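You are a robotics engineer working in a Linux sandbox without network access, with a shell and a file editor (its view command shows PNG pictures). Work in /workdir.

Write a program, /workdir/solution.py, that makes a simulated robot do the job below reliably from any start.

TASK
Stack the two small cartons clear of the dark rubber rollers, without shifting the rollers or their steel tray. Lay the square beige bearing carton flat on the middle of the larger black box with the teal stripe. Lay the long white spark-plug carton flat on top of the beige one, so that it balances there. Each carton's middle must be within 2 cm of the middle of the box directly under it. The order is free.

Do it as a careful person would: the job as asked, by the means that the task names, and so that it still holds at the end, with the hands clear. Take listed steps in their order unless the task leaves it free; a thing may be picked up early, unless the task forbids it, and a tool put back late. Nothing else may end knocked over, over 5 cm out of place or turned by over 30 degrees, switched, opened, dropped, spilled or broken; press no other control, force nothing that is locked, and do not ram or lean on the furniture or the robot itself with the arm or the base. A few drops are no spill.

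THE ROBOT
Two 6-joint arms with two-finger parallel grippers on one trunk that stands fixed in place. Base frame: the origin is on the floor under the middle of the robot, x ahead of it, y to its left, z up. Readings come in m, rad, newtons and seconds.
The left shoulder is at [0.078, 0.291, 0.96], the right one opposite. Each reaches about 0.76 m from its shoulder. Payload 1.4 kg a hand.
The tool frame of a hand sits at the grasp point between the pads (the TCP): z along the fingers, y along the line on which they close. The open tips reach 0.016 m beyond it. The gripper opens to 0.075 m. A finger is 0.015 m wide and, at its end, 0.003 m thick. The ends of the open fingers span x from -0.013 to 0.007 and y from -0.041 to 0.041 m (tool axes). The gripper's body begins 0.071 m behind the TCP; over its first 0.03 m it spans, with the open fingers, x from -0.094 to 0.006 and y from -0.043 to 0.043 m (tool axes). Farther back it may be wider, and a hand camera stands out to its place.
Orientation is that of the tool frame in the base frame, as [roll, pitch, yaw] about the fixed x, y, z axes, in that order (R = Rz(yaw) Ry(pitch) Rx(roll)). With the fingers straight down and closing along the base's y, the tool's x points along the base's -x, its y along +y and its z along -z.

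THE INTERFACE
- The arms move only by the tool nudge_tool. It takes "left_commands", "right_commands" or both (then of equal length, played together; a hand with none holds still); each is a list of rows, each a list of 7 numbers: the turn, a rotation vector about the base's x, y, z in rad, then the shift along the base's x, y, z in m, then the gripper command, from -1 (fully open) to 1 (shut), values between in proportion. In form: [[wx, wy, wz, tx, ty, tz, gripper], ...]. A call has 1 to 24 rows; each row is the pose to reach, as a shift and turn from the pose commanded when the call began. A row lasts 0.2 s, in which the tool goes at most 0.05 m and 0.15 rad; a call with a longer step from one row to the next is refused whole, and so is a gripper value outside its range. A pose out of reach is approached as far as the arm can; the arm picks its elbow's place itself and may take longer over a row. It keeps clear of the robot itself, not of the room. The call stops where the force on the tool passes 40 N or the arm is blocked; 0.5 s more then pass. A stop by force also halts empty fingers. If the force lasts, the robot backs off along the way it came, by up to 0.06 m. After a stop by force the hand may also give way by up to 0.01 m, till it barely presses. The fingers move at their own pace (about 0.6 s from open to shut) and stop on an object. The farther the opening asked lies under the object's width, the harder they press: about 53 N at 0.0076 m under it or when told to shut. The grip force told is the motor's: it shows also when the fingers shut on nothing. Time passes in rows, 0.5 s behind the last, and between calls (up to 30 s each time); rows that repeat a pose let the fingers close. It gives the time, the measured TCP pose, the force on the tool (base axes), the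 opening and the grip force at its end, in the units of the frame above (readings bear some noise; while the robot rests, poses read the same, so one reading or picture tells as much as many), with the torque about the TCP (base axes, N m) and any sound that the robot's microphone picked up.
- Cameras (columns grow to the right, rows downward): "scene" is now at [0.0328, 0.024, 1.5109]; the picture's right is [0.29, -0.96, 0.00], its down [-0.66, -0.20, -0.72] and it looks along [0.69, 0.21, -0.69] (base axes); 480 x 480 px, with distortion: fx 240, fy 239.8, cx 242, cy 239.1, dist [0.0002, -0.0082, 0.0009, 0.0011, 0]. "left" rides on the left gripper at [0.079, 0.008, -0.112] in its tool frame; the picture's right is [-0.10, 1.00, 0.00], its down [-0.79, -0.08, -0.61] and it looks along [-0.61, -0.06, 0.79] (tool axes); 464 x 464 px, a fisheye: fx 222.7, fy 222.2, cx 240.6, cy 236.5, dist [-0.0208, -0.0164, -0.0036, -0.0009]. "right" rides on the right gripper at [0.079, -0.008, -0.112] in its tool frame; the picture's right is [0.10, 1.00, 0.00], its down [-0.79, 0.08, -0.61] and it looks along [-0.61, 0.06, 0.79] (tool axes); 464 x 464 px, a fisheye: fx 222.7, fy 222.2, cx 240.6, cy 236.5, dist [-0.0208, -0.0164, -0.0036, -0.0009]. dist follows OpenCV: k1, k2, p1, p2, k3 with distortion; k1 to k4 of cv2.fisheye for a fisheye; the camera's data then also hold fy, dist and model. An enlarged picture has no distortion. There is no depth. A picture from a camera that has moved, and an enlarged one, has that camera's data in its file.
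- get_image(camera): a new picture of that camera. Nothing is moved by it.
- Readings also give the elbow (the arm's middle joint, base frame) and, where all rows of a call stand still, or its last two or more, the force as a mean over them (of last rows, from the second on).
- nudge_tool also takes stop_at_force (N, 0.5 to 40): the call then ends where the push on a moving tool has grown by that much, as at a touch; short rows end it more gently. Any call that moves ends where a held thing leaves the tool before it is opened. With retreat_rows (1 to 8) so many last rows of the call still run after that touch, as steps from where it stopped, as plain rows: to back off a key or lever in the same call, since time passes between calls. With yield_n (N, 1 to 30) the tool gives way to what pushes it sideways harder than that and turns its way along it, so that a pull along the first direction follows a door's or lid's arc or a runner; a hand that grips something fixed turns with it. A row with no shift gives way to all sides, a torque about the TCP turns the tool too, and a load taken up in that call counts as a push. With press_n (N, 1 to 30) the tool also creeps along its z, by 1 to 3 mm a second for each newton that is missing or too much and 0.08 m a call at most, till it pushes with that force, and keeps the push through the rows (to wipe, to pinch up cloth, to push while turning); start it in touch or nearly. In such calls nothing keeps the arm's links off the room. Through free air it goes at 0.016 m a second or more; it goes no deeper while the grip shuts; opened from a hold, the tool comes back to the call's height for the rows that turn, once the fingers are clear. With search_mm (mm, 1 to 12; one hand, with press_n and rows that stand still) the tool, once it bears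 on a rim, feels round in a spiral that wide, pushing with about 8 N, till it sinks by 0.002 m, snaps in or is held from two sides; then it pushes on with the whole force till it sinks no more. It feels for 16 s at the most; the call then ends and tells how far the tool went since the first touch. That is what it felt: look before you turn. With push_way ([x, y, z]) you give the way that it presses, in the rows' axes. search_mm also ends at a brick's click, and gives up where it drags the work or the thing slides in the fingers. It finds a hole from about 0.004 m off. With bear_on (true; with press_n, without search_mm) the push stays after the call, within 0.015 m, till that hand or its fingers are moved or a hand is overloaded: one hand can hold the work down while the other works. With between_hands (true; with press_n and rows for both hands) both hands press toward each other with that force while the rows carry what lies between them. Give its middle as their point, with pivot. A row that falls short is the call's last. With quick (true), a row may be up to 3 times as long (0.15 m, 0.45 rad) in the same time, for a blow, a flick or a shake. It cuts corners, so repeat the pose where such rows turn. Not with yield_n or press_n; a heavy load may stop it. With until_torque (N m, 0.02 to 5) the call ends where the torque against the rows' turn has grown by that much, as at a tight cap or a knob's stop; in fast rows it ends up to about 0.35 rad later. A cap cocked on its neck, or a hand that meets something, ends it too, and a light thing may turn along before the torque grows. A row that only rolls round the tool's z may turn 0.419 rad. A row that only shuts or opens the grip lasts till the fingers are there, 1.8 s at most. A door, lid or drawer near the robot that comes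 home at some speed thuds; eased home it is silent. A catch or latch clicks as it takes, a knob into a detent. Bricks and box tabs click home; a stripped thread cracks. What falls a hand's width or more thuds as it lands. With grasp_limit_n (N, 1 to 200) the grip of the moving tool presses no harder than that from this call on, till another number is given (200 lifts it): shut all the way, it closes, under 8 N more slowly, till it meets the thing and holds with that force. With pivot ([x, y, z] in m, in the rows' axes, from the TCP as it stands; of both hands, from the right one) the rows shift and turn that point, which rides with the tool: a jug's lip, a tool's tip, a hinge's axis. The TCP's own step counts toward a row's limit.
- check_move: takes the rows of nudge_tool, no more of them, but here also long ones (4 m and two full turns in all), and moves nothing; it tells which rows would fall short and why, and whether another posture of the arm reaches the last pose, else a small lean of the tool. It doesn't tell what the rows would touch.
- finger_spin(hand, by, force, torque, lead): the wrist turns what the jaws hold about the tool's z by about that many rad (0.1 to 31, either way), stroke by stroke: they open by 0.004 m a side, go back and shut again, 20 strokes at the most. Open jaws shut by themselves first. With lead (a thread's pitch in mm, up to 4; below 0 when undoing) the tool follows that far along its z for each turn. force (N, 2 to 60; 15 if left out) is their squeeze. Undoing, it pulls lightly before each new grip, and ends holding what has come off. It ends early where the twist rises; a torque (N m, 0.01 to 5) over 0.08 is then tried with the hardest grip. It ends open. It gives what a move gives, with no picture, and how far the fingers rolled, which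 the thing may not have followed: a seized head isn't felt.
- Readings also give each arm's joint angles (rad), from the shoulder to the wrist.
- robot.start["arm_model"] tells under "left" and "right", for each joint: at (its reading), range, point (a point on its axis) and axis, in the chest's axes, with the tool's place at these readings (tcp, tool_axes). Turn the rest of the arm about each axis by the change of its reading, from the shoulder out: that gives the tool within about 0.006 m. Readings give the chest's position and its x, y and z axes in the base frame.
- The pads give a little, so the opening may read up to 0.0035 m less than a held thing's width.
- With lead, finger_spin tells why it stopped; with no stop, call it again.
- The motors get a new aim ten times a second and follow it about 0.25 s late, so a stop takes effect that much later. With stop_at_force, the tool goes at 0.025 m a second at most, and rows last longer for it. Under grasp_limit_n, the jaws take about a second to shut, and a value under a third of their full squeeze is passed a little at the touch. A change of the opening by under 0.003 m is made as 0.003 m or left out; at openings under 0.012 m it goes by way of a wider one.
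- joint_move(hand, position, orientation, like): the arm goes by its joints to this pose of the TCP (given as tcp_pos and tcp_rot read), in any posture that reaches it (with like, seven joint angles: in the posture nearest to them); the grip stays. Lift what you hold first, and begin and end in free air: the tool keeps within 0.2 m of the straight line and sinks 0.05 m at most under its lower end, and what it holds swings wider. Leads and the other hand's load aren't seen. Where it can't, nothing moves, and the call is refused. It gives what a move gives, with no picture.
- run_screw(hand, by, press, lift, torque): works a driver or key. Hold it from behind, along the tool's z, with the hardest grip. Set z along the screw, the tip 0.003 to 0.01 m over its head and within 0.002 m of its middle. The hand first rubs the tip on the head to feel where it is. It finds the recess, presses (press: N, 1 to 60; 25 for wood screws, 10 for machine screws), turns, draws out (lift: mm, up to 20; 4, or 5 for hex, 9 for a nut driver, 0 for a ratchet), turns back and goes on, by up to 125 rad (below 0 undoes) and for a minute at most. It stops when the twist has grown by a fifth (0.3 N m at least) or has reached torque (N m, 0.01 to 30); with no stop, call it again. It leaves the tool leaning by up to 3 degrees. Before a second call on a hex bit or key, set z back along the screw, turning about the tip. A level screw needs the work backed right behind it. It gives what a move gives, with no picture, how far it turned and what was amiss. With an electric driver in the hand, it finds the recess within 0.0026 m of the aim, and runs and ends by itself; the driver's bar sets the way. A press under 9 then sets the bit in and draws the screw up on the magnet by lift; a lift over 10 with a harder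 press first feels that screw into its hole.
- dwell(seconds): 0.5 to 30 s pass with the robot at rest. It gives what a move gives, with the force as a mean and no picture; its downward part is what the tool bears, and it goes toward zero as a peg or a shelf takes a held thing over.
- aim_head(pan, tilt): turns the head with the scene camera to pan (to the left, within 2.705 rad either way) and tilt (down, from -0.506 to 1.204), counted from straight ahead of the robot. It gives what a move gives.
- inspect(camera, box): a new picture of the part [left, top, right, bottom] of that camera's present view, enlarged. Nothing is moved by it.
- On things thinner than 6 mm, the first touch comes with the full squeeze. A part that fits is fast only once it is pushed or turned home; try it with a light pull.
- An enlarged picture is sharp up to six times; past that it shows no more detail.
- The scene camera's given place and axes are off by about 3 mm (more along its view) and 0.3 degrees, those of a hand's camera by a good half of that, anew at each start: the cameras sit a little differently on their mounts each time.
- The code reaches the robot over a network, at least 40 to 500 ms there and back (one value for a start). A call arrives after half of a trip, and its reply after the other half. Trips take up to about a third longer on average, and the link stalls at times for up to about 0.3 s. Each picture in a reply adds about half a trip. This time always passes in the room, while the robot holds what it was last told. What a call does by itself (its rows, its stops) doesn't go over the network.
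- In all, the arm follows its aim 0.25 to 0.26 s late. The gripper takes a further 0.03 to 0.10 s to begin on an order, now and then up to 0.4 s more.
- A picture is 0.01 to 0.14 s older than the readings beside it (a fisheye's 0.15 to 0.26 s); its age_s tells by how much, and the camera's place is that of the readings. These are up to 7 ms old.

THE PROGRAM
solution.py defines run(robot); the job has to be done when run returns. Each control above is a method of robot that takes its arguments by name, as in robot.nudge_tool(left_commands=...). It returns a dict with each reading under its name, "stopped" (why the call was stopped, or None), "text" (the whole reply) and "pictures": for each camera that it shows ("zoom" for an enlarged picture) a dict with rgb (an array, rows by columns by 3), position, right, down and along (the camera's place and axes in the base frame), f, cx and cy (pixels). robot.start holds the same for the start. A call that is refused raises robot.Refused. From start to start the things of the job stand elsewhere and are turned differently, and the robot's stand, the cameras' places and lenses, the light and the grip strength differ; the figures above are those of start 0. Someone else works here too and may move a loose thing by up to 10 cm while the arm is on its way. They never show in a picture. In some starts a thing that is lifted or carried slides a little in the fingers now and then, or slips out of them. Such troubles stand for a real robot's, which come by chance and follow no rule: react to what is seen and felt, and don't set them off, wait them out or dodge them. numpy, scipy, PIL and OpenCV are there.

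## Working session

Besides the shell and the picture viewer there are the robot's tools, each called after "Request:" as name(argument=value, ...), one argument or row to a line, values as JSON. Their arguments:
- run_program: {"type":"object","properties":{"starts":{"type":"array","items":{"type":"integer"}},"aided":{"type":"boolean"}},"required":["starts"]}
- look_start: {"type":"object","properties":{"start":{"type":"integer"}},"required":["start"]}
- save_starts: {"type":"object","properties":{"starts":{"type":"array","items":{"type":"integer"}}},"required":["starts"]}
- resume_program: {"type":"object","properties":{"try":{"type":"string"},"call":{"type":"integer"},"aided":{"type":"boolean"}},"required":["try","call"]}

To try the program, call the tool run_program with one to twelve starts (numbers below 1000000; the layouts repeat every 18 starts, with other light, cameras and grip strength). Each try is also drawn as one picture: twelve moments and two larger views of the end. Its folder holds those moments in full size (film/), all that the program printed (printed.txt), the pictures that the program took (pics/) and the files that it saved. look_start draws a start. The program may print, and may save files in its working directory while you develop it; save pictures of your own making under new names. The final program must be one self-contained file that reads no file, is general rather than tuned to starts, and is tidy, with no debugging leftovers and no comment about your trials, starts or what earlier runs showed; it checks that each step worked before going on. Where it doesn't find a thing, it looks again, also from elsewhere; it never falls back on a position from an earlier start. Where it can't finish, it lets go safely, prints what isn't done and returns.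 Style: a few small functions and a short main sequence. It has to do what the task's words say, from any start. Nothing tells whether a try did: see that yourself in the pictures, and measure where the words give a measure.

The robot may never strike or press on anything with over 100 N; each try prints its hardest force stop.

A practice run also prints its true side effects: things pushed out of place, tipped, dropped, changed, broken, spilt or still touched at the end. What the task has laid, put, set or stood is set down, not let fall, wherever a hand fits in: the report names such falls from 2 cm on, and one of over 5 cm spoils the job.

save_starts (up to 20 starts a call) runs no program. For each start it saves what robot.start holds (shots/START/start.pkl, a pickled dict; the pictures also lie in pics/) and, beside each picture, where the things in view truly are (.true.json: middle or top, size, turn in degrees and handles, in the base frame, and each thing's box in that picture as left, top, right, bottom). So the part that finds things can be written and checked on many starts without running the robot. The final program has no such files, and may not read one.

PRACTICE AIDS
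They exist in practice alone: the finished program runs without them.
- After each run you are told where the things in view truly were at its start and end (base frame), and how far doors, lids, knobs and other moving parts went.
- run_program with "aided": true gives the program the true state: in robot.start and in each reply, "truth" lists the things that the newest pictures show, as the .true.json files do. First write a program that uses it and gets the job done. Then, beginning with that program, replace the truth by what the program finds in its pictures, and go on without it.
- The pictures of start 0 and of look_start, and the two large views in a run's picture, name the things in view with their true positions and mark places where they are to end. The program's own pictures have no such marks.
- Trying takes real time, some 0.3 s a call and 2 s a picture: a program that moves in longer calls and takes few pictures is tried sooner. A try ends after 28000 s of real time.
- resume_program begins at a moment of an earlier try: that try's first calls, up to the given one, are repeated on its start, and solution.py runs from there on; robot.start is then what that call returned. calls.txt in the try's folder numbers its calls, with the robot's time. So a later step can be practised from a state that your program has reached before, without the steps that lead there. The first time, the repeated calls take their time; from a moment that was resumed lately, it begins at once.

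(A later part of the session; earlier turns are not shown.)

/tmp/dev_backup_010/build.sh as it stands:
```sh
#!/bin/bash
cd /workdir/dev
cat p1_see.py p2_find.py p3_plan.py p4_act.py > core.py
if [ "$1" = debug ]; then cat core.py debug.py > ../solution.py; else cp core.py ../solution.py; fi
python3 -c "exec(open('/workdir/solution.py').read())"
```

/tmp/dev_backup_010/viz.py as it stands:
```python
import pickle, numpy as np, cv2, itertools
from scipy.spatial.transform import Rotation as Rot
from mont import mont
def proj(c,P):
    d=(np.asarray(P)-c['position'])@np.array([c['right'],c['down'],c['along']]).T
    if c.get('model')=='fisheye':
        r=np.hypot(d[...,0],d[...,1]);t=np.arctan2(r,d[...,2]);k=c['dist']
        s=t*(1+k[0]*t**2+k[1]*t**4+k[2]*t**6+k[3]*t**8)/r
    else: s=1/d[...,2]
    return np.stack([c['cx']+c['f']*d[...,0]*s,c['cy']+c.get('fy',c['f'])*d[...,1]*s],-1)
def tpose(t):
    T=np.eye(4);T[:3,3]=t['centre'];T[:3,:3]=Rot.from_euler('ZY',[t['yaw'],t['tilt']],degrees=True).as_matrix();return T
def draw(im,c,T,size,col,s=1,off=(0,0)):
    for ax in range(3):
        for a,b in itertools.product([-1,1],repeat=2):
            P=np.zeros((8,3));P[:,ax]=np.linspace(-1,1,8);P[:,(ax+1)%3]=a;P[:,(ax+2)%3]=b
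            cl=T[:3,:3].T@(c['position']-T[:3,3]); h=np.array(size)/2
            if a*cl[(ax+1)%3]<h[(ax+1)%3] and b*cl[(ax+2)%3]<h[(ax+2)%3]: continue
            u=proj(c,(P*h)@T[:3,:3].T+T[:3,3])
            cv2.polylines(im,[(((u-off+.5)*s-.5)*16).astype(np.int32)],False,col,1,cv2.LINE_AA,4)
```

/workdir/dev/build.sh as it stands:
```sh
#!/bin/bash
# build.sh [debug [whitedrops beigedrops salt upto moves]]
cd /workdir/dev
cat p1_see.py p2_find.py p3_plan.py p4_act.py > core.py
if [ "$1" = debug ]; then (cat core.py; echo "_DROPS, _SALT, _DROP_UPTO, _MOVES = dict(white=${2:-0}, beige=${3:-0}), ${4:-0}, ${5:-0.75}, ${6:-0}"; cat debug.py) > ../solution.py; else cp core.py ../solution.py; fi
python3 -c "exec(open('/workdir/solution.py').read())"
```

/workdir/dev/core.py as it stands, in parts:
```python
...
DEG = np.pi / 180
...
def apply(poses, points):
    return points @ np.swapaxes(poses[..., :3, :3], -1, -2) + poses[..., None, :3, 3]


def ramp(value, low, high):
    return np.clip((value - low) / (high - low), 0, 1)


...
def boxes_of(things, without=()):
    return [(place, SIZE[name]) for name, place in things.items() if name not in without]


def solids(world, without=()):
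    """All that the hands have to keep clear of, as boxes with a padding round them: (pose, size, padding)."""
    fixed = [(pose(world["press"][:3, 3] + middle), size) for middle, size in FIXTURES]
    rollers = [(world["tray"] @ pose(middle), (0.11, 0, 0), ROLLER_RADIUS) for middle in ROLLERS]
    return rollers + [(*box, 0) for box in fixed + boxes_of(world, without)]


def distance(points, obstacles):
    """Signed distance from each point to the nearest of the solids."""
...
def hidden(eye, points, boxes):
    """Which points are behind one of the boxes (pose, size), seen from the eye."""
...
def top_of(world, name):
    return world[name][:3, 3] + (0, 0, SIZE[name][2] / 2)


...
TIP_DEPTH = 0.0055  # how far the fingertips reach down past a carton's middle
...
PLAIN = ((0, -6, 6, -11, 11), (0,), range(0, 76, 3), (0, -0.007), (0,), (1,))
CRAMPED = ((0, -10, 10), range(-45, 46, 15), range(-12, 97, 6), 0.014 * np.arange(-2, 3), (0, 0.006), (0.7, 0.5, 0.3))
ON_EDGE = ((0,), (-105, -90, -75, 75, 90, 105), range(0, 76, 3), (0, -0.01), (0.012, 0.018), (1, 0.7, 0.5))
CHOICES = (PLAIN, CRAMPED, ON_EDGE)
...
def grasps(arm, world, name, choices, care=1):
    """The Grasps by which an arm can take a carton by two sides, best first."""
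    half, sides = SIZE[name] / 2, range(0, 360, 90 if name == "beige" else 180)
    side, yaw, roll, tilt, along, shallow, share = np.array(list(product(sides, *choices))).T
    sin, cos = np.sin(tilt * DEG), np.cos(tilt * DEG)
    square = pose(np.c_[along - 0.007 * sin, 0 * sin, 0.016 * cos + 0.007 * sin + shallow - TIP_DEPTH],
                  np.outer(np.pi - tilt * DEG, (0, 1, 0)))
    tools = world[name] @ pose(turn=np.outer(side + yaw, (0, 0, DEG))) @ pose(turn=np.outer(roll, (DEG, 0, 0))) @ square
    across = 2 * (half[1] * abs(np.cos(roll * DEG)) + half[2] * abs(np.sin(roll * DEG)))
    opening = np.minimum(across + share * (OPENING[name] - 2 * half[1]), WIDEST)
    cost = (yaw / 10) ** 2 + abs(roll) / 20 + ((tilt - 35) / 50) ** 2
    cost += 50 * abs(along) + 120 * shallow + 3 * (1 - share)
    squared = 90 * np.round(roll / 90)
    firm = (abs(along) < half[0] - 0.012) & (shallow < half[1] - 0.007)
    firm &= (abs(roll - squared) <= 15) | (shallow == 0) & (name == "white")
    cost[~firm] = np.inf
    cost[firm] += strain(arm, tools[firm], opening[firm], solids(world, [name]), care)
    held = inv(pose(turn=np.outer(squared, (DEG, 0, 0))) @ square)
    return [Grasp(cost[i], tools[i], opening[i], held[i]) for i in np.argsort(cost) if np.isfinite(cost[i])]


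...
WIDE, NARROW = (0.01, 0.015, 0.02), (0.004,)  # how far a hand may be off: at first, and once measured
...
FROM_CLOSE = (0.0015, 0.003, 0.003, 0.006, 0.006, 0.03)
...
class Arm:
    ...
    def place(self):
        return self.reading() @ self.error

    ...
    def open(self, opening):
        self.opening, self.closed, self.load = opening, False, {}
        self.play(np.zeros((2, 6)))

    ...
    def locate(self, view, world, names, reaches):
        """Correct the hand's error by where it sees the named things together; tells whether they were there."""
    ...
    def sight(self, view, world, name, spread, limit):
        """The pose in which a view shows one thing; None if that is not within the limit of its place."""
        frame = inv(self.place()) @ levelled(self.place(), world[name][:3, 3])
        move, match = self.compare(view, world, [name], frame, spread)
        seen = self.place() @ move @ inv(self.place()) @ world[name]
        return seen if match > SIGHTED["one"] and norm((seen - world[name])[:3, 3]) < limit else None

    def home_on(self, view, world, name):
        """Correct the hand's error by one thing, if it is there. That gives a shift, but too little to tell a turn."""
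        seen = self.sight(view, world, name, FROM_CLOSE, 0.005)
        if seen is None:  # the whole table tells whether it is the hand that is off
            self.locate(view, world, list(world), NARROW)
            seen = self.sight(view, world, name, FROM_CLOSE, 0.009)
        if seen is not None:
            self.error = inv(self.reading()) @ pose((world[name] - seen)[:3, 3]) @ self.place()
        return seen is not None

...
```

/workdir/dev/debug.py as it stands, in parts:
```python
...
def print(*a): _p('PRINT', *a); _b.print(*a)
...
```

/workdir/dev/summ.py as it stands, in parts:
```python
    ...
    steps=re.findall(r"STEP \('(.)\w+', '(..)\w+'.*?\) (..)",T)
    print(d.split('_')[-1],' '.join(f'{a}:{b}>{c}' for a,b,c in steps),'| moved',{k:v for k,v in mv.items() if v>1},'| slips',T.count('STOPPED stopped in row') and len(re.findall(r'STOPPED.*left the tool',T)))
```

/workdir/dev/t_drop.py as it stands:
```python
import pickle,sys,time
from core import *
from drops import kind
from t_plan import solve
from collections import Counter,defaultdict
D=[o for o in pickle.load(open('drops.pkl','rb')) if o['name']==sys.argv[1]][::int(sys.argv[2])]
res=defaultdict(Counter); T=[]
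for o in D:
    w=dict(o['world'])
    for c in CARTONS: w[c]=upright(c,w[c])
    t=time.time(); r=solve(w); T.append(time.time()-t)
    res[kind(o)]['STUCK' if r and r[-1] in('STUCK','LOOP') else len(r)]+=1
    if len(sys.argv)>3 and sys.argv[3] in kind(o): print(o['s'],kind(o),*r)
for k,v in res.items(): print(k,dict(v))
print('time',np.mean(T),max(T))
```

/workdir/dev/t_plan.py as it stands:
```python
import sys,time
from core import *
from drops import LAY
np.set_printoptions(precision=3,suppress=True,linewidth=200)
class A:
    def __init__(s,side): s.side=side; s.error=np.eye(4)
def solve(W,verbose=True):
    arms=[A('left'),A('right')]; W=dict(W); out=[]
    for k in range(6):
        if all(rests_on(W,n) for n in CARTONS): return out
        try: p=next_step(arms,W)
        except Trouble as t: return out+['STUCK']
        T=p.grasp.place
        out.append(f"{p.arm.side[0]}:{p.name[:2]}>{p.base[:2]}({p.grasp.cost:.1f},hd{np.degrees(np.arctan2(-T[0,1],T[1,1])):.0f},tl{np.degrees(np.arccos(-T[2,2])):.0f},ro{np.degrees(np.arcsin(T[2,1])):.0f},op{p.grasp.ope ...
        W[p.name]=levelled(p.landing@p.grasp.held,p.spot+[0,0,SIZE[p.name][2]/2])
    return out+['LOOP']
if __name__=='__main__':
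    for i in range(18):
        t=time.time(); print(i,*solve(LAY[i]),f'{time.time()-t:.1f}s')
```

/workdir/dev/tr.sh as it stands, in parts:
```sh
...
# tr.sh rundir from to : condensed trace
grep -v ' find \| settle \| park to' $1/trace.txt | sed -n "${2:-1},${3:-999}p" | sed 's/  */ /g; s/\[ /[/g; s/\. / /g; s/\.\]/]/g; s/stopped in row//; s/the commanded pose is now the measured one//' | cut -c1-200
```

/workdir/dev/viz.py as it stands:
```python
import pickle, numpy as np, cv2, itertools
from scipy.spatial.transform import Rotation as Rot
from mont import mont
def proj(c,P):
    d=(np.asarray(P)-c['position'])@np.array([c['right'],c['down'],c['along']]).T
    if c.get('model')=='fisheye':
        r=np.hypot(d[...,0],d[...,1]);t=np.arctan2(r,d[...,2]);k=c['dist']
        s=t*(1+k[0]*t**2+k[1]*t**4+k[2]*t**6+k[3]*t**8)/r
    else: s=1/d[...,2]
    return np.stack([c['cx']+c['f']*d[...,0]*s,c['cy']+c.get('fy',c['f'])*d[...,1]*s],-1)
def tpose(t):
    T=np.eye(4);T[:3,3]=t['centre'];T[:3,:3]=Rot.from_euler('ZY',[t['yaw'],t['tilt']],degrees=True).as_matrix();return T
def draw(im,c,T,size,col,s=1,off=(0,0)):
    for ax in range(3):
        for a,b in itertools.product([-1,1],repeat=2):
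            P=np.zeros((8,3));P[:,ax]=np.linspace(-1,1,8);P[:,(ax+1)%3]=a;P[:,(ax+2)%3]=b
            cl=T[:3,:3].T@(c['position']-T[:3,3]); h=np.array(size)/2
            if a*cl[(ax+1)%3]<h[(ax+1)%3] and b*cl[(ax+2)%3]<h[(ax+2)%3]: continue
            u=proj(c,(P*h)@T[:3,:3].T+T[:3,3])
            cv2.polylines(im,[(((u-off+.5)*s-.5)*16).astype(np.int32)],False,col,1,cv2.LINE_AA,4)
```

```bash
cd /workdir; cp dev/core.py solution.py; python3 dev/liftcheck.py runs/042_* | cut -c1-230; T() { grep -v ' find \| settle \| park to' runs/042_start$1/trace.txt | sed 's/  */ /g; s/\[ /[/g; s/\. / /g; s/\.\]/]/g; s/stopped in row//; s/the commanded pose is now the measured one//; s/ handl.*//; s/ brake [^/]*\/[0-9]*//; s/ left err.*//' | cut -c1-170; }; for s in 1 2 3; do echo == $s; T $s | grep -B5 -A2 'STOPPED.*held thing\|STEP.*beige.*rel \[[^ ]* [^ ]* [1-9-][0-9]' | grep 'STEP\|shut\|STOPPED\|hoist\|carry\|truth' | head -14; done
```

```text
042_start0 L0 tray 0 roller 0 | l J3 0.72 be slide [5 1] | l J3 0.75 be slide [0 0] | l J3 0.99 wh slide [4 0] | l J3 0.97 wh slide [1 1]
042_start1 L1 tray 0 roller 0 | l J3 0.92 be slide [3 0] | l J3 1.04 be slide [-2 -1] | l J3 1.04 | l J3 1.02 wh slide [1 5] | l J3 1.48 wh slide [ 3 -1]
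042_start10 L10 tray 0 roller 0 | l J3 0.85 be slide [ 1 -4]
042_start15 L15 tray 14 roller 13 | r J3 1.38 wh slide [ 2 -2] | r J3 0.96 be slide [4 2] | l J3 1.02 | r J3 0.66 be slide [3 4] | r J3 2.34 wh slide [5 1] | r J3 2.35 wh slide [ 6 -1]
042_start2 L2 tray 0 roller 0 | r J3 0.80 be slide [3 1] | l J3 0.88 be slide [ 1 -1] | l J3 1.09 | l J3 1.06 be slide [-4  0] | l J3 0.94 wh slide [ 2 -1] | l J3 1.33 wh slide [ 0 -1]
042_start3 L3 tray 0 roller 0 | r J3 1.40 wh slide [2 2] | r J3 0.85 be slide [ 3 -3] | r J3 0.95 be slide [-5  0] | l J3 0.98 | r J3 1.38 wh slide [-4 -8] | r J3 1.46 wh slide [-6 -1]
042_start7 L7 tray 0 roller 2 | l J3 0.88 be slide [4 2] | l J3 0.98 be slide [0 3] | l J3 1.00 wh slide [1 1] | l J3 0.97 wh slide [1 3]
042_start8 L8 tray 0 roller 2 | l J3 0.90 be slide [ 0 -2] | l J3 0.91 be slide [-3  2] | l J3 0.99 wh slide [3 0] | r J3 1.74 wh slide [ 3 -6]
== 1
 truth beari [616 112 850] -5/0 spark [537 10 850] 0/0
STEP ('left', 'beige', array([619.8, 181.8, 840 ])) black cost 0.0 open 75 rel [0 0 -0]
 shut 0.0274 14.0
 307s #139 l hoist to [538.8 5 898.7] hd -1 tl 35 x1 off [-2.9 3.5 -17.3] 2.0 lag -13 w 27.4 F [3.6 -3.2 -1.1]
 STOPPED  3 (left hand): the held thing left the tool; 
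 309s #140 l carry to [524.9 8.4 892.9] hd -0 tl 32 x1 off [3.6 1.4 5.3] 0.7 lag 0 w 17.9 F [-0.4 0 -1.3]
== 2
 170s #85 l carry to [598.6 0.7 913.7] hd -3 tl 54 x1 off [-2.4 -1.1 4.1] 0.2 lag -16 w 55.2 F [5.8 -4.4 0.4]
 truth beari [596 -1 908] 0/1 spark [537 -90 850] 0/0
 STOPPED  5 (left hand): the held thing left the tool; 
 175s #88 l carry to [600.6 53.7 889.3] hd -2 tl 54 x1 off [1.9 -5.6 7.9] 1.1 lag 0 w 26.4 F [2.1 -1.3 0 ]
 shut 0.0543 14.9
 286s #141 l hoist to [610 17 866.2] hd -8 tl 44 x1 off [-5.5 3 -24.5] 2.9 lag -18 w 54.3 F [1.7 -1.6 -2.2]
 STOPPED  5 (left hand): the held thing left the tool; 
 288s #142 l carry to [584.9 23.7 879.3] hd -8 tl 40 x1 off [5.8 0.6 9.2] 1.5 lag 0 w 36.7 F [-4 2.7 0.2]
== 3
 truth beari [620 64 827] 16/90 spark [610 28 814] 25/0
STEP ('right', 'beige', array([589 , 160.9, 840 ])) black cost 6.1 open 54 rel [90 -0 15]
 shut 0.0277 7.4
 384s #201 l hoist to [617.5 17.9 865.5] hd 18 tl 55 x1 off [-4.4 3.1 -22.2] 2.2 lag -17 w 27.7 F [0.9 -1.1 -1.6]
 STOPPED  4 (left hand): the held thing left the tool; 
 388s #202 l carry to [595.3 17.4 873.5] hd 18 tl 53 x1 off [5.6 2.3 9.4] 1.1 lag 0 w 0.0 F [-0.4 0.7 0.4]
 truth beari [581 157 850] 72/0 spark [601 27 814] 15/0
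STEP ('right', 'white', array([586.6, 155.9, 860 ])) beige cost 0.3 open 56 rel [-0 0 -0]
 truth beari [581 157 850] 72/0 spark [592 27 814] 22/180
STEP ('right', 'white', array([586.8, 156.1, 860 ])) beige cost 0.4 open 56 rel [-0 0 -0]
```

```bash
cd /workdir; T() { grep -v ' find \| settle \| park to\|hand_views\|stack ' runs/042_start$1/trace.txt | sed 's/  */ /g; s/\[ /[/g; s/\. / /g; s/\.\]/]/g; s/stopped in row//; s/the commanded pose is now the measured one//; s/ handl.*//; s/ spark [^/]*\/[0-9]*//; s/ left err.*//; s/ white \[.*//' | cut -c1-150; }; T 10 | grep -v truth | awk '/INJECTED/{f=1} f' | sed -n 4,62p
```

```text
PRINT Looking again: the beige carton is no longer in the hand.
 v8 locate all 0.47 d [3.2 2.4 2.4] [-0.5 -0.1 0.6]
 v9 locate all 0.47 d [-1.8 -1.7 3.5] [-0.8 0.5 1.8]
 TUMBLED v[7, 8, 9] beige 0.70 [623.4 84.2 810 ] [-91.9 2 0.7]
 v10 locate all 0.54 d [2.9 -5 3 ] [0.7 0.3 -0.3]
 v11 locate all 0.45 d [-0.8 -0.5 -1.5] [0 0.5 -0.1]
 TUMBLED v[7, 10, 11] white 0.74 [537.3 -40.7 851.3] [179.6 -0.9 0.9]
WORLD black [583.8 179.5 820 ] tray [571.5 -40.3 812.5] beige [623.4 84 810 ] [-93 0 0]
STEP ('left', 'beige', array([583.8, 179.5, 840 ])) black cost 4.6 open 72 rel [0 0 15]
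 138s #66 l pick to [330 130 1000] hd -14 tl 29 x1 off [-3.6 2.9 -3.2] 1.1 lag -3 w 71.1 F [-2.1 2.7 -2.1]
 142s #67 l pick to [561.6 135.5 960 ] hd -93 tl 39 x1 off [1.4 -1.7 5.2] 0.9 lag 2 w 71.1 F [-7.9 0 -2 ]
 v12 locate all 0.52 d [-2.5 8.8 -3 ] [-4.9 0.2 1.8]
 v12 sight beige 0.74 d [-1.5 -0.1 -0.8] [-0.2 -0.2 -0.3]
 146s #70 l approach to [616.7 127.3 913 ] hd -82 tl 51 x1 off [1.1 -3.1 10.4] 2.2 lag 12 w 75.0 F [-7.7 0.3 0.9]
 148s #71 l approach to [617.6 121 894.9] hd -82 tl 51 x1 off [-7.8 0.7 -21.4] 4.3 lag -9 w 75.0 F [-20.7 2.6 -2.8]
 149s #72 l approach to [618.7 113.9 874.3] hd -82 tl 51 x1 off [0.8 2.7 -10.3] 1.1 lag -19 w 75.0 F [14.8 0.1 -1.4]
 v13 sight beige 0.19 d [0.8 -3.6 -9.5] [-0.1 -0 0.1]
 v13 locate all 0.42 d [-5.4 0.9 -1 ] [1.6 -0.7 1.2]
 v13 sight beige 0.10 d [-0.1 0 0.7] [-0 -0 -0.1]
PRINT Looking again: the beige carton is not where it was.
 v16 locate all 0.46 d [6.6 -5.2 0.1] [2.3 -0.3 -2.6]
 v17 locate all 0.43 d [0.3 1.3 0.9] [0.2 -0.4 -0.1]
 TUMBLED v[15, 16, 17] beige 0.73 [623.8 84.5 809.3] [178.5 0.4 -2.6]
 v18 locate all 0.54 d [0.4 -5.1 2.6] [1 1 -0.4]
 v19 locate all 0.46 d [-3.4 -1 -1.2] [-0.2 1.5 0.1]
 TUMBLED v[15, 18, 19] white 0.73 [538.1 -40.8 849.9] [-0.2 -0.1 -0.8]
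WORLD black [583.8 179.5 820 ] tray [571.5 -40.3 812.5] beige [622.1 84.2 811.4] [179 0 -3]
STEP ('left', 'beige', array([583.8, 179.5, 840 ])) black cost 4.0 open 72 rel [90 0 15]
 237s #112 l pick to [330 130 1000] hd -14 tl 29 x1 off [-4.6 2.6 -1 ] 1.0 lag -1 w 71.1 F [-0.9 1 -1.7]
 241s #113 l pick to [561.8 133.8 960 ] hd -92 tl 36 x1 off [2 -0.9 3.7] 0.6 lag 3 w 71.1 F [-6.1 0.7 -1.8]
 v20 locate all 0.54 d [-1.6 9 -2.1] [-5 0 1.7]
 v20 sight beige 0.70 d [-0.9 -0.6 -0.8] [-0.1 -0.2 -0.4]
 245s #116 l approach to [613.5 127.1 913.6] hd -81 tl 51 x1 off [1.3 -0.1 -2.6] 0.6 lag 0 w 75.0 F [3.5 -0.3 0.7]
 247s #117 l approach to [615.3 118.8 889.3] hd -81 tl 51 x1 off [-0.5 4 -5.1] 1.0 lag -5 w 75.0 F [9.7 0.4 0.4]
 248s #118 l approach to [616.3 114.2 876 ] hd -81 tl 51 x1 off [-3.4 -2.3 -5.7] 0.8 lag -11 w 75.0 F [8.7 -0.1 -0.2]
 249s #119 l approach to [616.3 114.1 875.7] hd -81 tl 51 x1 off [3.3 -1.7 12.9] 1.4 lag 2 w 75.0 F [-1.6 0.2 0 ]
 250s #120 l approach to [616.1 114.9 878.2] hd -81 tl 51 x1 off [-0.8 -0.4 -0.5] 0.2 lag 2 w 75.0 F [2.6 0.3 0.7]
 v21 sight beige 0.26 d [-0.5 2.6 4.6] [-0.1 0.1 -1.3]
 v21 locate all 0.44 d [-3.3 -0.1 -2.8] [1.8 -0.5 1.3]
 v21 sight beige 0.27 d [-0.4 0.9 -0.2] [-0.1 -0 -0.6]
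PRINT Looking again: the beige carton is not where it was.
 STOPPED  6 (left hand): the arm was blocked; 
PRINT Looking again: the left arm was  6 (left hand): the arm was blocked; .
 v24 locate all 0.47 d [3.5 -4.4 0.6] [2.2 0.1 -2.6]
 v25 locate all 0.45 d [5 0.3 1.3] [-0.1 -2 0 ]
 TUMBLED v[23, 24, 25] beige 0.75 [624.2 84.5 808.5] [-91.7 1.1 1.3]
 v26 locate all 0.54 d [1 -4.3 3.5] [1.1 0.6 -0.3]
 v27 locate all 0.46 d [-4.3 -0.1 -0.4] [0.1 1.9 0.1]
 TUMBLED v[23, 26, 27] white 0.74 [537.6 -40.8 850.7] [-0.2 0.2 -1.8]
WORLD black [583.8 179.5 820 ] tray [571.5 -40.3 812.5] beige [621.9 84.1 811.2] [-92 1 1]
STEP ('left', 'beige', array([583.8, 179.5, 840 ])) black cost 4.1 open 72 rel [0 0 15]
 335s #158 l pick to [330 130 1000] hd -14 tl 29 x1 off [-5.3 2.3 -0.9] 1.0 lag -1 w 71.1 F [-1.2 1.3 -0.1]
 339s #159 l pick to [565.2 132.4 960 ] hd -92 tl 38 x1 off [4.4 -2.1 5.7] 0.6 lag 5 w 71.1 F [-8.4 1.3 -2.4]
 v28 locate all 0.53 d [-1.4 8.5 -2.5] [-5.1 -0.1 1.8]
 v28 sight beige 0.74 d [-1.5 -1.3 -1.5] [-0.2 -0.3 -0.2]
 343s #162 l approach to [612.5 126.5 914 ] hd -81 tl 50 x1 off [-0.2 0.8 -0.5] 1.1 lag 4 w 75.0 F [-8.1 0.2 -1.7]
 345s #163 l approach to [614.6 118.4 890.2] hd -81 tl 50 x1 off [2.4 2.6 5.6] 0.5 lag 10 w 75.0 F [0.9 -0.1 1.8]
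 346s #164 l approach to [615.3 115.4 881.3] hd -81 tl 50 x1 off [-1.8 -1.2 -6.9] 1.0 lag 3 w 75.0 F [9.5 -0.9 0.9]
 347s #165 l approach to [615.9 113.2 874.8] hd -81 tl 50 x1 off [-0.1 -0.8 -2.6] 0.3 lag 0 w 75.0 F [12.2 -1 0.1]
```

```bash
cd /workdir; T() { grep -v ' find \| settle \| park to\|hand_views\|stack ' runs/042_start$1/trace.txt | sed 's/  */ /g; s/\[ /[/g; s/\. / /g; s/\.\]/]/g; s/stopped in row//; s/the commanded pose is now the measured one//; s/ handl [^/]*\/[0-9]*//g; s/ spark [^/]*\/[0-9]*//; s/ brake [^/]*\/[0-9]*//; s/ left err.*//; s/ white \[.*//' | cut -c1-150; }; T 15 | awk '/INJECTED/{f=1} f' | grep -m1 -B30 -A3 'fingers missed' | grep -v 'locate all'; sed -n 1,30p dev/show.py
```

```text
 TUMBLED v[19, 20, 21] beige 0.57 [589 11.5 811 ] [90.3 -0.5 -0.1]
 truth beari [594 12 810] -1/0 steel [570 -90 812] 0/0
 truth beari [594 12 810] -1/0 steel [570 -90 812] 0/0
 TUMBLED v[19, 22, 23] white 0.54 [505.2 -244.9 809.9] [179.7 -1.3 -0.4]
WORLD black [554.3 134 820 ] tray [568.5 -90.1 812.5] beige [589.7 11.3 810 ] [90 0 0]
STEP ('left', 'beige', array([554.3, 134 , 840 ])) black cost 4.1 open 72 rel [180 0 15]
 205s #116 l pick to [330 130 1000] hd -14 tl 29 x1 off [-5.1 2.3 -1.6] 1.2 lag -2 w 72.2 F [-2.1 2.6 -2.4]
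 209s #117 l pick to [542.3 59.1 960 ] hd -90 tl 39 x1 off [1.3 -4.1 5.2] 0.8 lag 3 w 72.2 F [-9.8 1.7 -3.6]
 truth beari [594 12 810] -1/0 steel [570 -90 812] 0/0
 v24 sight beige 0.61 d [-1.6 -1.2 -2 ] [-0.2 -0.1 -0.9]
 216s #120 l approach to [553.1 39.7 918.5] hd -1 tl 39 x1 off [2.4 1.7 3.1] 1.2 lag 7 w 64.0 F [-4.1 2.6 0.8]
 217s #121 l approach to [561.4 33.3 895.3] hd -1 tl 39 x1 off [-1.8 2.7 -4.1] 0.8 lag 3 w 64.0 F [-4 2.9 0.9]
 218s #122 l approach to [566.6 29.3 880.6] hd -1 tl 39 x1 off [-0.4 0.5 -0.3] 0.4 lag 2 w 64.0 F [-3.5 2.3 1.3]
 219s #123 l approach to [567.5 28.7 878.1] hd -1 tl 39 x1 off [2.6 -1 4.6] 1.0 lag 7 w 64.0 F [-2 1.7 1.1]
 220s #124 l approach to [567.5 28.7 878.1] hd -1 tl 39 x1 off [1 -0.5 -1.9] 0.2 lag 5 w 64.0 F [-4.1 1.3 -0.5]
 truth beari [594 12 810] -1/0 steel [570 -90 812] 0/0
 v25 sight beige 0.71 d [-4.7 1.4 2.9] [-0.1 0 -1.2]
 v25 sight beige 0.70 d [-0.9 -0.2 0.4] [0.1 0.3 -0.4]
 223s #127 l approach to [575.2 22.7 856.5] hd -1 tl 39 x1 off [-2 0.4 -1.6] 0.5 lag 3 w 64.0 F [-5.4 3 0.4]
 224s #128 l approach to [577.9 20.7 849.2] hd -1 tl 39 x1 off [0.8 -1.2 -0.4] 0.4 lag 3 w 64.0 F [-6.3 3.1 -1.5]
 truth beari [594 12 810] -1/0 steel [570 -90 812] 0/0
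 v26 sight beige 0.72 d [0 -0.2 0.6] [0.1 0.5 0.1]
 228s #131 l approach to [584.1 16.2 832.9] hd -1 tl 39 x1 off [-2.2 0.7 0.9] 0.8 lag 4 w 64.0 F [-6.8 3.8 1 ]
 230s #132 l approach to [584.8 14.4 825.8] hd -1 tl 38 x1 off [0.7 0.4 0.3] 0.2 lag 4 w 64.0 F [-4.7 1.6 1.1]
 shut 0.0 40.4
PRINT Looking again: the fingers missed the beige carton.
 truth beari [599 -12 810] -4/0
 truth beari [599 -12 810] -4/0 steel [570 -103 812] -4/0
"""show.py rundir view_idx... : overlays of the last fit per name in those views -> /tmp/m.png"""
import sys
from viz import *
import core
def render(d,ids,size=400,cols=4,crop=True):
    LOG,V=pickle.load(open(d+'/log.pkl','rb')); ims=[]
    for i in ids or range(len(V)):
        c=dict(V[i]); im=cv2.resize((255*(c['rgb']/255)**.75).astype(np.uint8),None,fx=2,fy=2); txt=[]
        for e in LOG:
            if e.get('view')==i and e['who']!='find':
                c.update(position=e['eye'],right=e['axes'][:,0],down=e['axes'][:,1],along=e['axes'][:,2])
                col=(0,255,255) if len(e['things'])>1 else (255,0,0)
                for n,P in e['things'].items(): draw(im,c,e['move']@P,core.SIZE[n],col,2)
                txt.append(f"{'all' if len(e['things'])>1 else n[:2]}{e['match']:.2f}")
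        if crop and c.get('model')=='fisheye': im=im[:680,130:810].copy()
        cv2.putText(im,f'v{i} '+' '.join(txt),(5,im.shape[0]-10),0,im.shape[0]/900,(255,255,0),2); ims.append(im)
    return ims
if __name__=='__main__':
    ims=render(sys.argv[1],[int(a) for a in sys.argv[2:]])
    cols=min(4,len(ims)); mont(ims,'/tmp/m.png',cols,360 if len(ims)>3 else 480)
```

```bash
cd /workdir; python3 - <<'E'
import glob,pickle,numpy as np
from scipy.spatial.transform import Rotation as R
for f in sorted(glob.glob('runs/*/log.pkl')):
    if int(f.split('/')[1][:3])<19: continue
    L,_=pickle.load(open(f,'rb')); be=None; k=0
    for e in L:
        if e['kind']!='call': continue
        for t in e['reply'].get('truth') or []:
            if 'bearing' in t['name']: be=t
        if 'grasp_limit_n' in e['args'] and be:
            h=[x for x in e['args'] if 'commands' in x][0].split('_')[0]; r=e['reply']
            M=R.from_euler('xyz',r[h+'_tcp_rot']).as_matrix()
            if np.linalg.norm(np.array(r[h+'_tcp_pos'])-be['centre'])<.045 and be['centre'][2]<.836:
                print(f.split('/')[1],h[0],np.round(np.array(be['centre'])*1000).astype(int),be['tilt'],'roll',round(np.degrees(np.arcsin(M[2,1]))),'hd',round(np.degrees(np.arctan2(-M[0,1],M[1,1]))),'w',round(r[h+'_width']*1000))
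E
```

```text
020_start0 l [616  58 810] 0 roll 11 hd -86 w 58
020_start13 l [645  39 828] 51 roll 0 hd -61 w 60
020_start13 l [554  91 810] 0 roll 1 hd -53 w 55
020_start15 l [610  27 810] 180 roll -1 hd -45 w 55
020_start3 r [617  64 832] 39 roll -28 hd 92 w 56
020_start3 r [604  56 831] 39 roll -27 hd 91 w 57
020_start3 r [594  51 831] 37 roll -26 hd 92 w 55
021_start0 l [627  88 810] 180 roll 1 hd -16 w 58
021_start3 l [632  34 810] 0 roll 1 hd 12 w 57
021_start9 l [637  21 810] 0 roll -3 hd -5 w 59
027_start13 l [635  39 828] 91 roll -2 hd 3 w 20
028_start11 r [597   4 829] 103 roll -16 hd 25 w 20
028_start16 l [657  20 810] 0 roll -3 hd 10 w 54
028_start2 l [601  48 810] 0 roll -6 hd 26 w 57
028_start4 l [605  50 822] 30 roll -16 hd 86 w 60
028_start5 l [645  66 829] 74 roll 10 hd -10 w 20
042_start0 l [601  59 810] 0 roll 12 hd -86 w 57
042_start15 l [600 -12 810] 0 roll -15 hd 0 w 0
042_start15 r [597 -11 810] 0 roll -3 hd 80 w 56
042_start2 l [599  23 810] 0 roll -6 hd -5 w 54
042_start2 l [592  26 810] 0 roll -6 hd -12 w 55
042_start3 r [619  66 829] 103 roll 8 hd 16 w 20
042_start7 l [663  81 810] 0 roll 3 hd -1 w 55
```

```bash
cd /workdir/dev; rm -f /tmp/m.png; python3 show.py ../runs/042_start10 12 13 21; grep -n "def fit" -A62 core.py | sed -n 1,75p
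```

```text
268:def fit(views, things, frame, spread, boxes=(), names=None):
269-    """The common move that lays the things on their pictures, and their match (by differential evolution).
270-
271-    spread: how far they may be off, as three shifts along and three turns about the frame's axes.
272-    boxes: what else may hide them.  names: the things that count, if not all do.
273-    """
274-    def moves(z):
275-        return frame @ pose(z[:, :3] * spread[:3], z[:, 3:] * spread[3:]) @ inv(frame)
276-
277-    def marks_after(view, move):
278-        moved = {name: move @ place for name, place in things.items()}
279-        each = [marks_of(view, name, moved[name], [*boxes, *boxes_of(moved, [name])]) for name in names or things]
280-        points, layers, weights = (np.concatenate(part) for part in zip(*each))
281-        return apply(inv(move), points), layers, weights / max(weights.sum(), 1)
282-
283-    def score(z):
284-        tried = moves(z)
285-        return np.mean([view.match(level, its, tried) for view, its in zip(views, marks)], 0) - 0.004 * (z ** 2).sum(1)
286-
287-    count = 250 if len(names or things) > 1 else 150
288-    crowd, best = RNG.normal(size=(count * 10, 6)) * (np.asarray(spread) > 0), np.eye(4)
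289-    for level in range(3):
290-        marks = [marks_after(view, best) for view in views]
291-        crowd = crowd[np.argsort(-score(crowd))[:count]]
292-        scores = score(crowd)
293-        for _ in range(20):
294-            leaders = crowd[RNG.choice(np.argsort(-scores)[:count // 4], count)]
295-            step = leaders - crowd + RNG.permutation(crowd) - RNG.permutation(crowd)
296-            trial = crowd + RNG.uniform(0.3, 1, (count, 1)) * step
297-            gain = score(trial) - scores
298-            crowd[gain > 0], scores = trial[gain > 0], scores + gain.clip(0)
299-        best = moves(crowd[[scores.argmax()]])[0]
300-    return best, float(np.mean([view.match(2, marks_after(view, best), best[None]) for view in views]))
301-
302-
303-# ---------------------------------------------------------------- finding
304-
305-ON_LEVEL = (0.008, 0.008, 0, 0, 0, 0.15)  # spreads for fit: a box that stands on a known level
306-ALONG_SIGHT = (0.007, 0.007, 0.025, 0.15, 0.15, 0.15)  # a loose carton, in the camera's axes
307-TURNS = {"press": (0, 1), "tray": (-45, 46), "black": (0, 360), "beige": (0, 90), "white": (0, 180)}  # degrees
308-FOUND = {"press": 0.45, "tray": 0.42, "black": 0.42, "beige": 0.44, "white": 0.56, "covered": 0.37, "tumbled": 0.4}
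309-FLAT_BONUS = 0.12  # a carton is taken to lie flat unless a leaning one matches better by this much
310-
311-
312-def best_fit(views, name, guesses, spread, boxes=()):
313-    """The best fit of a box from several first guesses, as (pose, match)."""
314-    found = []
315-    for place in guesses:
316-        frame = pose(place[:3, 3])
317-        if spread is ALONG_SIGHT:
318-            frame[:3, :3] = views[0].axes
319-        move, match = fit(views, {name: place}, frame, spread, boxes)
320-        found.append((move @ place, match))
321-    return max(found, key=lambda one: one[1])
322-
323-
324-def scan(views, name, places, shifts, count):
325-    """Try each of the poses with each of the shifts; gives the few that meet the pictures best."""
326-    grid = pose(shifts)
327-    scores = np.array([sum(view.match(0, marks_of(view, name, place), grid) for view in views) for place in places])
328-    return [grid[scores[i].argmax()] @ places[i] for i in np.argsort(-scores.max(1))[:count]]
329-
330-
```

View /tmp/m.png

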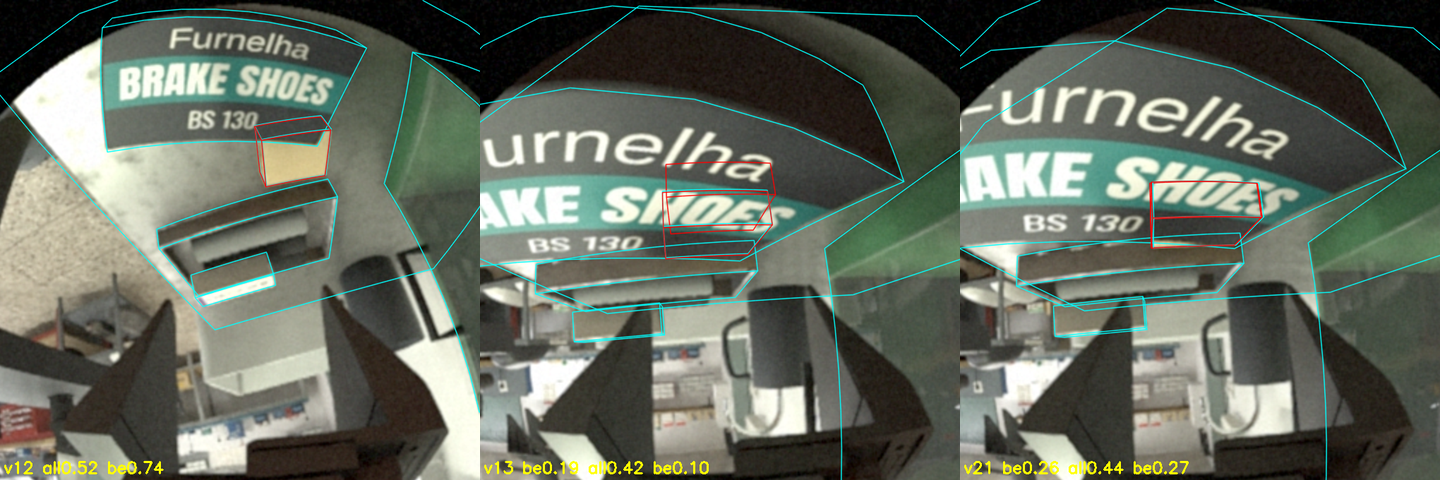

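```bash
cd /workdir/dev; grep -n "^def distance" -A12 core.py; grep -n "^def top_of" -A4 core.py; python3 - <<'E'
p=open('p3_plan.py').read()
old="CRAMPED = ((0, -10, 10), range(-45, 46, 15), range(-12, 97, 6), 0.014 * np.arange(-2, 3), (0, 0.006), (0.7, 0.5, 0.3))\n"
new="""CRAMPED = ((0, -10, 10), (-8, 8, *range(-45, 46, 15)), range(-12, 97, 6), 0.014 * np.arange(-2, 3), (0, 0.006),
           (0.7, 0.5, 0.3))
"""
assert old in p; p=p.replace(old,new)
old='''    cost += 50 * abs(along) + 120 * shallow + 3 * (1 - share)
    squared = 90 * np.round(roll / 90)
'''
new='''    squared = 90 * np.round(roll / 90)
    bite = half[2] + TIP_DEPTH - shallow - half[1] * abs(np.tan((roll - squared) * DEG))  # of the upper finger
    cost += 50 * abs(along) + 120 * shallow + 3 * (1 - share) + 2 * ramp(bite, 0.005, 0.002) * (squared == 0)
'''
assert old in p; p=p.replace(old,new)
open('p3_plan.py','w').write(p)
p=open('p4_act.py').read()
old='''        seen = self.sight(view, world, name, FROM_CLOSE, 0.005)
        if seen is None:  # the whole table'''
new='''        sightline = np.linspace(apply(self.place(), view.eye[None])[0], top_of(world, name), 20)
        if distance(sightline, solids(world, [name])).min() <= 0:  # something hides it from here
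            return self.locate(view, world, list(world), NARROW)
        seen = self.sight(view, world, name, FROM_CLOSE, 0.005)
        if seen is None:  # the whole table'''
assert old in p; p=p.replace(old,new)
open('p4_act.py','w').write(p)
E
./build.sh; awk 'length>120' core.py; grep -n "class View" -A14 core.py; grep -n "^def solids" -A22 core.py; for s in 10 15; do grep -n aim_head ../runs/042_start$s/calls.txt | head -4 | tr '\n' ' '; echo; done
```

```text
114:def distance(points, obstacles):
115-    """Signed distance from each point to the nearest of the solids."""
116-    nearest = np.full(points.shape[:-1], np.inf)
117-    for place, size, padding in obstacles:
118-        over = abs((points - place[:3, 3]) @ place[:3, :3]) - np.asarray(size) / 2
119-        nearest = np.minimum(nearest, norm(over.clip(0), axis=-1) + over.max(-1).clip(None, 0) - padding)
120-    return nearest
121-
122-
123-def hidden(eye, points, boxes):
124-    """Which points are behind one of the boxes (pose, size), seen from the eye."""
125-    out = np.zeros(len(points), bool)
126-    for place, size in boxes:
134:def top_of(world, name):
135-    return world[name][:3, 3] + (0, 0, SIZE[name][2] / 2)
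136-
137-
138-def rests_on(world, name):
183:class View:
184-    """A picture, as edge and colour maps at three degrees of blur, with its camera."""
185-
186-    def __init__(self, camera, frame=np.eye(4)):
187-        self.camera, self.eye = camera, apply(frame, np.array([camera["position"]]))[0]
188-        self.axes = frame[:3, :3] @ np.array([camera[k] for k in ("right", "down", "along")]).T
189-        self.height, self.width = camera["rgb"].shape[:2]
190-        edges, colours = edge_maps(camera["rgb"]), colour_maps(camera["rgb"])
191-        self.levels = []
192-        for blur in (3, 1, 0):
193-            wide = [cv2.dilate(m, np.ones((2 * blur + 1,) * 2)) for m in edges] + colours
194-            maps = [cv2.GaussianBlur(m, (0, 0), blur + 0.3)[1:-1, 1:-1] for m in wide]
195-            self.levels.append(np.vstack([np.pad(m, 1) for m in maps]).astype(np.float32))
196-
197-    def project(self, points):
107:def solids(world, without=()):
108-    """All that the hands have to keep clear of, as boxes with a padding round them: (pose, size, padding)."""
109-    fixed = [(pose(world["press"][:3, 3] + middle), size) for middle, size in FIXTURES]
110-    rollers = [(world["tray"] @ pose(middle), (0.11, 0, 0), ROLLER_RADIUS) for middle in ROLLERS]
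111-    return rollers + [(*box, 0) for box in fixed + boxes_of(world, without)]
112-
113-
114-def distance(points, obstacles):
115-    """Signed distance from each point to the nearest of the solids."""
116-    nearest = np.full(points.shape[:-1], np.inf)
117-    for place, size, padding in obstacles:
118-        over = abs((points - place[:3, 3]) @ place[:3, :3]) - np.asarray(size) / 2
119-        nearest = np.minimum(nearest, norm(over.clip(0), axis=-1) + over.max(-1).clip(None, 0) - padding)
120-    return nearest
121-
122-
123-def hidden(eye, points, boxes):
124-    """Which points are behind one of the boxes (pose, size), seen from the eye."""
125-    out = np.zeros(len(points), bool)
126-    for place, size in boxes:
127-        start, ends = apply(inv(place), eye[None]), apply(inv(place), points)
128-        cuts = (np.outer((-0.5, 0.5), np.asarray(size) - 0.003)[:, None] - start) / (ends - start + 1e-12)
129-        enter, leave = cuts.min(0).max(1), cuts.max(0).min(1)
3:3 5.7 s aim_head 35:35 65.0 s aim_head 80:80 161.7 s aim_head 127:127 262.1 s aim_head 
3:3 5.5 s aim_head 51:51 74.7 s aim_head 85:85 134.1 s aim_head 138:138 244.7 s aim_head 
```

```bash
cd /workdir/dev; python3 - <<'E'
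p=open('p4_act.py').read()
old='''        sightline = np.linspace(apply(self.place(), view.eye[None])[0], top_of(world, name), 20)
        if distance(sightline, solids(world, [name])).min() <= 0:  # something hides it from here
            return self.locate(view, world, list(world), NARROW)
'''
assert old in p; p=p.replace(old,'')
old='''            self.locate(view, world, list(world), NARROW)
            seen = self.sight(view, world, name, FROM_CLOSE, 0.009)
'''
new='''            located = self.locate(view, world, list(world), NARROW)
            eye = apply(self.place(), view.eye[None])[0]
            if hidden(eye, top_of(world, name)[None], boxes_of(world, [name]))[0]:
                return located
            seen = self.sight(view, world, name, FROM_CLOSE, 0.009)
'''
assert old in p; p=p.replace(old,new)
open('p4_act.py','w').write(p)
E
./build.sh; python3 t_plan.py | head -4; cp t_drop.py t_plan.py /tmp/oldv/; cp old/solution_v024_clean.py /tmp/oldv/core.py
(python3 t_drop.py beige 2 'gap flat' > /tmp/new_drop.txt & cd /tmp/oldv; python3 t_drop.py beige 2 'gap flat' > /tmp/old_drop.txt; wait); paste -d'\n' <(grep '>' /tmp/old_drop.txt | cut -c1-62) <(grep '>' /tmp/new_drop.txt| cut -c1-62) | awk 'NR%2{a=$0;next} a!=$0{print a " ==> " $4}'; grep -v '>' /tmp/old_drop.txt | tr '\n' ';'; echo; grep -v '>' /tmp/new_drop.txt | tr '\n' ';'; ./build.sh debug
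```

```text
0 l:be>bl(2.4,hd-10,tl49,ro-4,op75) l:wh>be(0.2,hd-0,tl39,ro0,op56) 0.2s
1 l:be>bl(1.7,hd-10,tl46,ro-4,op75) l:wh>be(0.1,hd-0,tl33,ro0,op56) 0.2s
2 r:be>bl(1.9,hd-0,tl40,ro0,op75) l:wh>be(0.4,hd-0,tl51,ro0,op56) 0.2s
3 r:wh>ta(0.1,hd-0,tl33,ro0,op56) r:be>bl(1.8,hd-0,tl52,ro0,op75) r:wh>be(0.3,hd10,tl63,ro0,op56) 0.5s
3 gap flat l:be>bl(3.5,hd20,tl50,ro-15,op72) r:wh>be(3.2,hd0,t ==> l:be>bl(3.0,hd20,tl49,ro-8,op71)
4 gap flat l:be>bl(3.8,hd-87,tl33,ro15,op72) l:wh>be(3.3,hd0,t ==> l:be>bl(4.2,hd-77,tl37,ro8,op71)
4 gap flat l:be>bl(4.0,hd-90,tl33,ro15,op72) l:wh>be(3.3,hd0,t ==> l:be>bl(4.5,hd-80,tl37,ro8,op71)
9 gap flat l:be>bl(5.3,hd5,tl50,ro-15,op72) r:wh>be(3.2,hd0,tl ==> l:be>bl(7.2,hd5,tl50,ro-15,op72)
14 gap flat l:be>bl(3.7,hd-97,tl33,ro15,op72) l:wh>be(3.3,hd0, ==> l:be>bl(3.6,hd-87,tl37,ro8,op71)
14 gap flat l:be>bl(5.3,hd-88,tl44,ro15,op72) l:wh>be(3.2,hd-0 ==> l:be>bl(7.3,hd-88,tl44,ro15,op72)
15 gap flat l:be>bl(3.9,hd-88,tl39,ro15,op72) r:wh>be(2.9,hd0, ==> l:be>bl(4.3,hd-78,tl37,ro8,op71)
16 gap flat l:be>bl(6.2,hd-11,tl50,ro15,op68) r:wh>be(3.2,hd0, ==> l:be>bl(7.0,hd-11,tl54,ro8,op63)
16 gap flat l:be>bl(8.0,hd24,tl50,ro-15,op64) r:wh>be(2.9,hd0, ==> l:be>bl(9.9,hd24,tl50,ro-15,op64)
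rollers lean<30 {2: 5};gap flat {2: 27};rollers lean<60 {2: 3};black flat {2: 27, 1: 7};rim lean<60 {2: 1};gap steep {2: 11};gap lean<60 {2: 15, 3: 3};rim lean<30 {2: 3};rollers flat {2: 3};gap lean<30 {2: 2, 3: 1};time 1.7322074793003224 4.833950519561768;
rollers lean<30 {2: 5};gap flat {2: 27};rollers lean<60 {2: 3};black flat {2: 27, 1: 7};rim lean<60 {2: 1};gap steep {2: 11};gap lean<60 {2: 15, 3: 3};rim lean<30 {2: 3};rollers flat {2: 3};gap lean<30 {2: 2, 3: 1};time 2.203267534573873 5.425652742385864;
```

Request:
resume_program(
  try="042_start10",
  call=34,
  aided=true,
)

```text
start 10: the program ran to its end; ended at 674 s after 318 calls; force stops 0; side effects: none; picture: runs/043_start10/film.png
truly, at the start (base frame, m): bearing box middle [0.643, -0.022, 0.842], turned 0.0 degrees; brake shoe box middle [0.582, 0.179, 0.82], turned -22.0 degrees; spark plug box middle [0.537, -0.04, 0.85], turned 0.0 degrees; blast air valve middle [0.338, 0.43, 0.935], turned to -0.0 degrees (shut 0.0, open 90.0); handlebar grip middle [0.57, -0.077, 0.819], turned 0.0 degrees; handlebar grip middle [0.57, -0.04, 0.819], turned 0.0 degrees; steel parts tray middle [0.57, -0.04, 0.812], turned 0.0 degrees; handlebar grip middle [0.57, -0.003, 0.819], turned 0.0 degrees; filter press door middle [0.724, 0.087, 0.934], turned to 0.0 degrees (shut 0.0, open 110.0)
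truly, at the end (base frame, m): bearing box middle [0.583, 0.181, 0.85], turned 1.0 degrees; brake shoe box middle [0.582, 0.181, 0.82], turned -21.0 degrees; spark plug box middle [0.583, 0.184, 0.874], turned -9.0 degrees
truly, parts that move: blast air valve turns from 0 (shut) to 90 (open) degrees: -0 at the start, -0 to -0 on the way, -0 at the end; filter press door turns from 0 (shut) to 110 (open) degrees: 0 at the start, 0 to 0 on the way, 0 at the end; filter press key slides from 0 (shut) to 4 (open) mm: -0 at the start, -0 to -0 on the way, -0 at the end; filter press ram slides from 0 (shut) to 155 (open) mm: 0 at the start, 0 to 0 on the way, 0 at the end; waste oil bucket handle turns from 93 (shut) to -93 (open) degrees: 93 at the start, 93 to 93 on the way, 93 at the end
Looking again: the left arm was stopped in row 3 (left hand): the arm was blocked; the commanded pose is now the measured one.
Looking again: the beige carton is not where it was.
Looking again: the beige carton is not where it was.
Looking again: the left hand has met something.
Both cartons are stacked on the black box.
```

Request:
resume_program(
  try="042_start15",
  call=84,
  aided=true,
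)

```text
start 15: the program ran to its end; ended at 289 s after 109 calls; force stops 0; side effects: none; picture: runs/044_start15/film.png
truly, at the start (base frame, m): bearing box middle [0.643, -0.072, 0.842], turned 0.0 degrees; brake shoe box middle [0.557, 0.135, 0.82], turned 51.0 degrees; spark plug box middle [0.537, -0.09, 0.85], turned 0.0 degrees; blast air valve middle [0.338, 0.38, 0.935], turned to -0.0 degrees (shut 0.0, open 90.0); handlebar grip middle [0.57, -0.127, 0.819], turned 0.0 degrees; handlebar grip middle [0.57, -0.09, 0.819], turned 0.0 degrees; handlebar grip middle [0.57, -0.053, 0.819], turned 0.0 degrees; steel parts tray middle [0.57, -0.09, 0.812], turned 0.0 degrees; filter press door middle [0.724, 0.037, 0.934], turned to 0.0 degrees (shut 0.0, open 110.0)
truly, at the end (base frame, m): bearing box middle [0.556, 0.136, 0.85], turned -10.0 degrees; brake shoe box middle [0.557, 0.135, 0.82], turned 51.0 degrees; spark plug box middle [0.554, 0.138, 0.874], turned 40.0 degrees; handlebar grip middle [0.57, -0.127, 0.819], turned 0.0 degrees
truly, parts that move: blast air valve turns from 0 (shut) to 90 (open) degrees: -0 at the start, -0 to -0 on the way, -0 at the end; filter press door turns from 0 (shut) to 110 (open) degrees: 0 at the start, 0 to 0 on the way, 0 at the end; filter press key slides from 0 (shut) to 4 (open) mm: -0 at the start, -0 to -0 on the way, -0 at the end; filter press ram slides from 0 (shut) to 155 (open) mm: 0 at the start, 0 to 0 on the way, 0 at the end; waste oil bucket handle turns from 93 (shut) to -93 (open) degrees: 93 at the start, 93 to 93 on the way, 93 at the end
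Both cartons are stacked on the black box.
```

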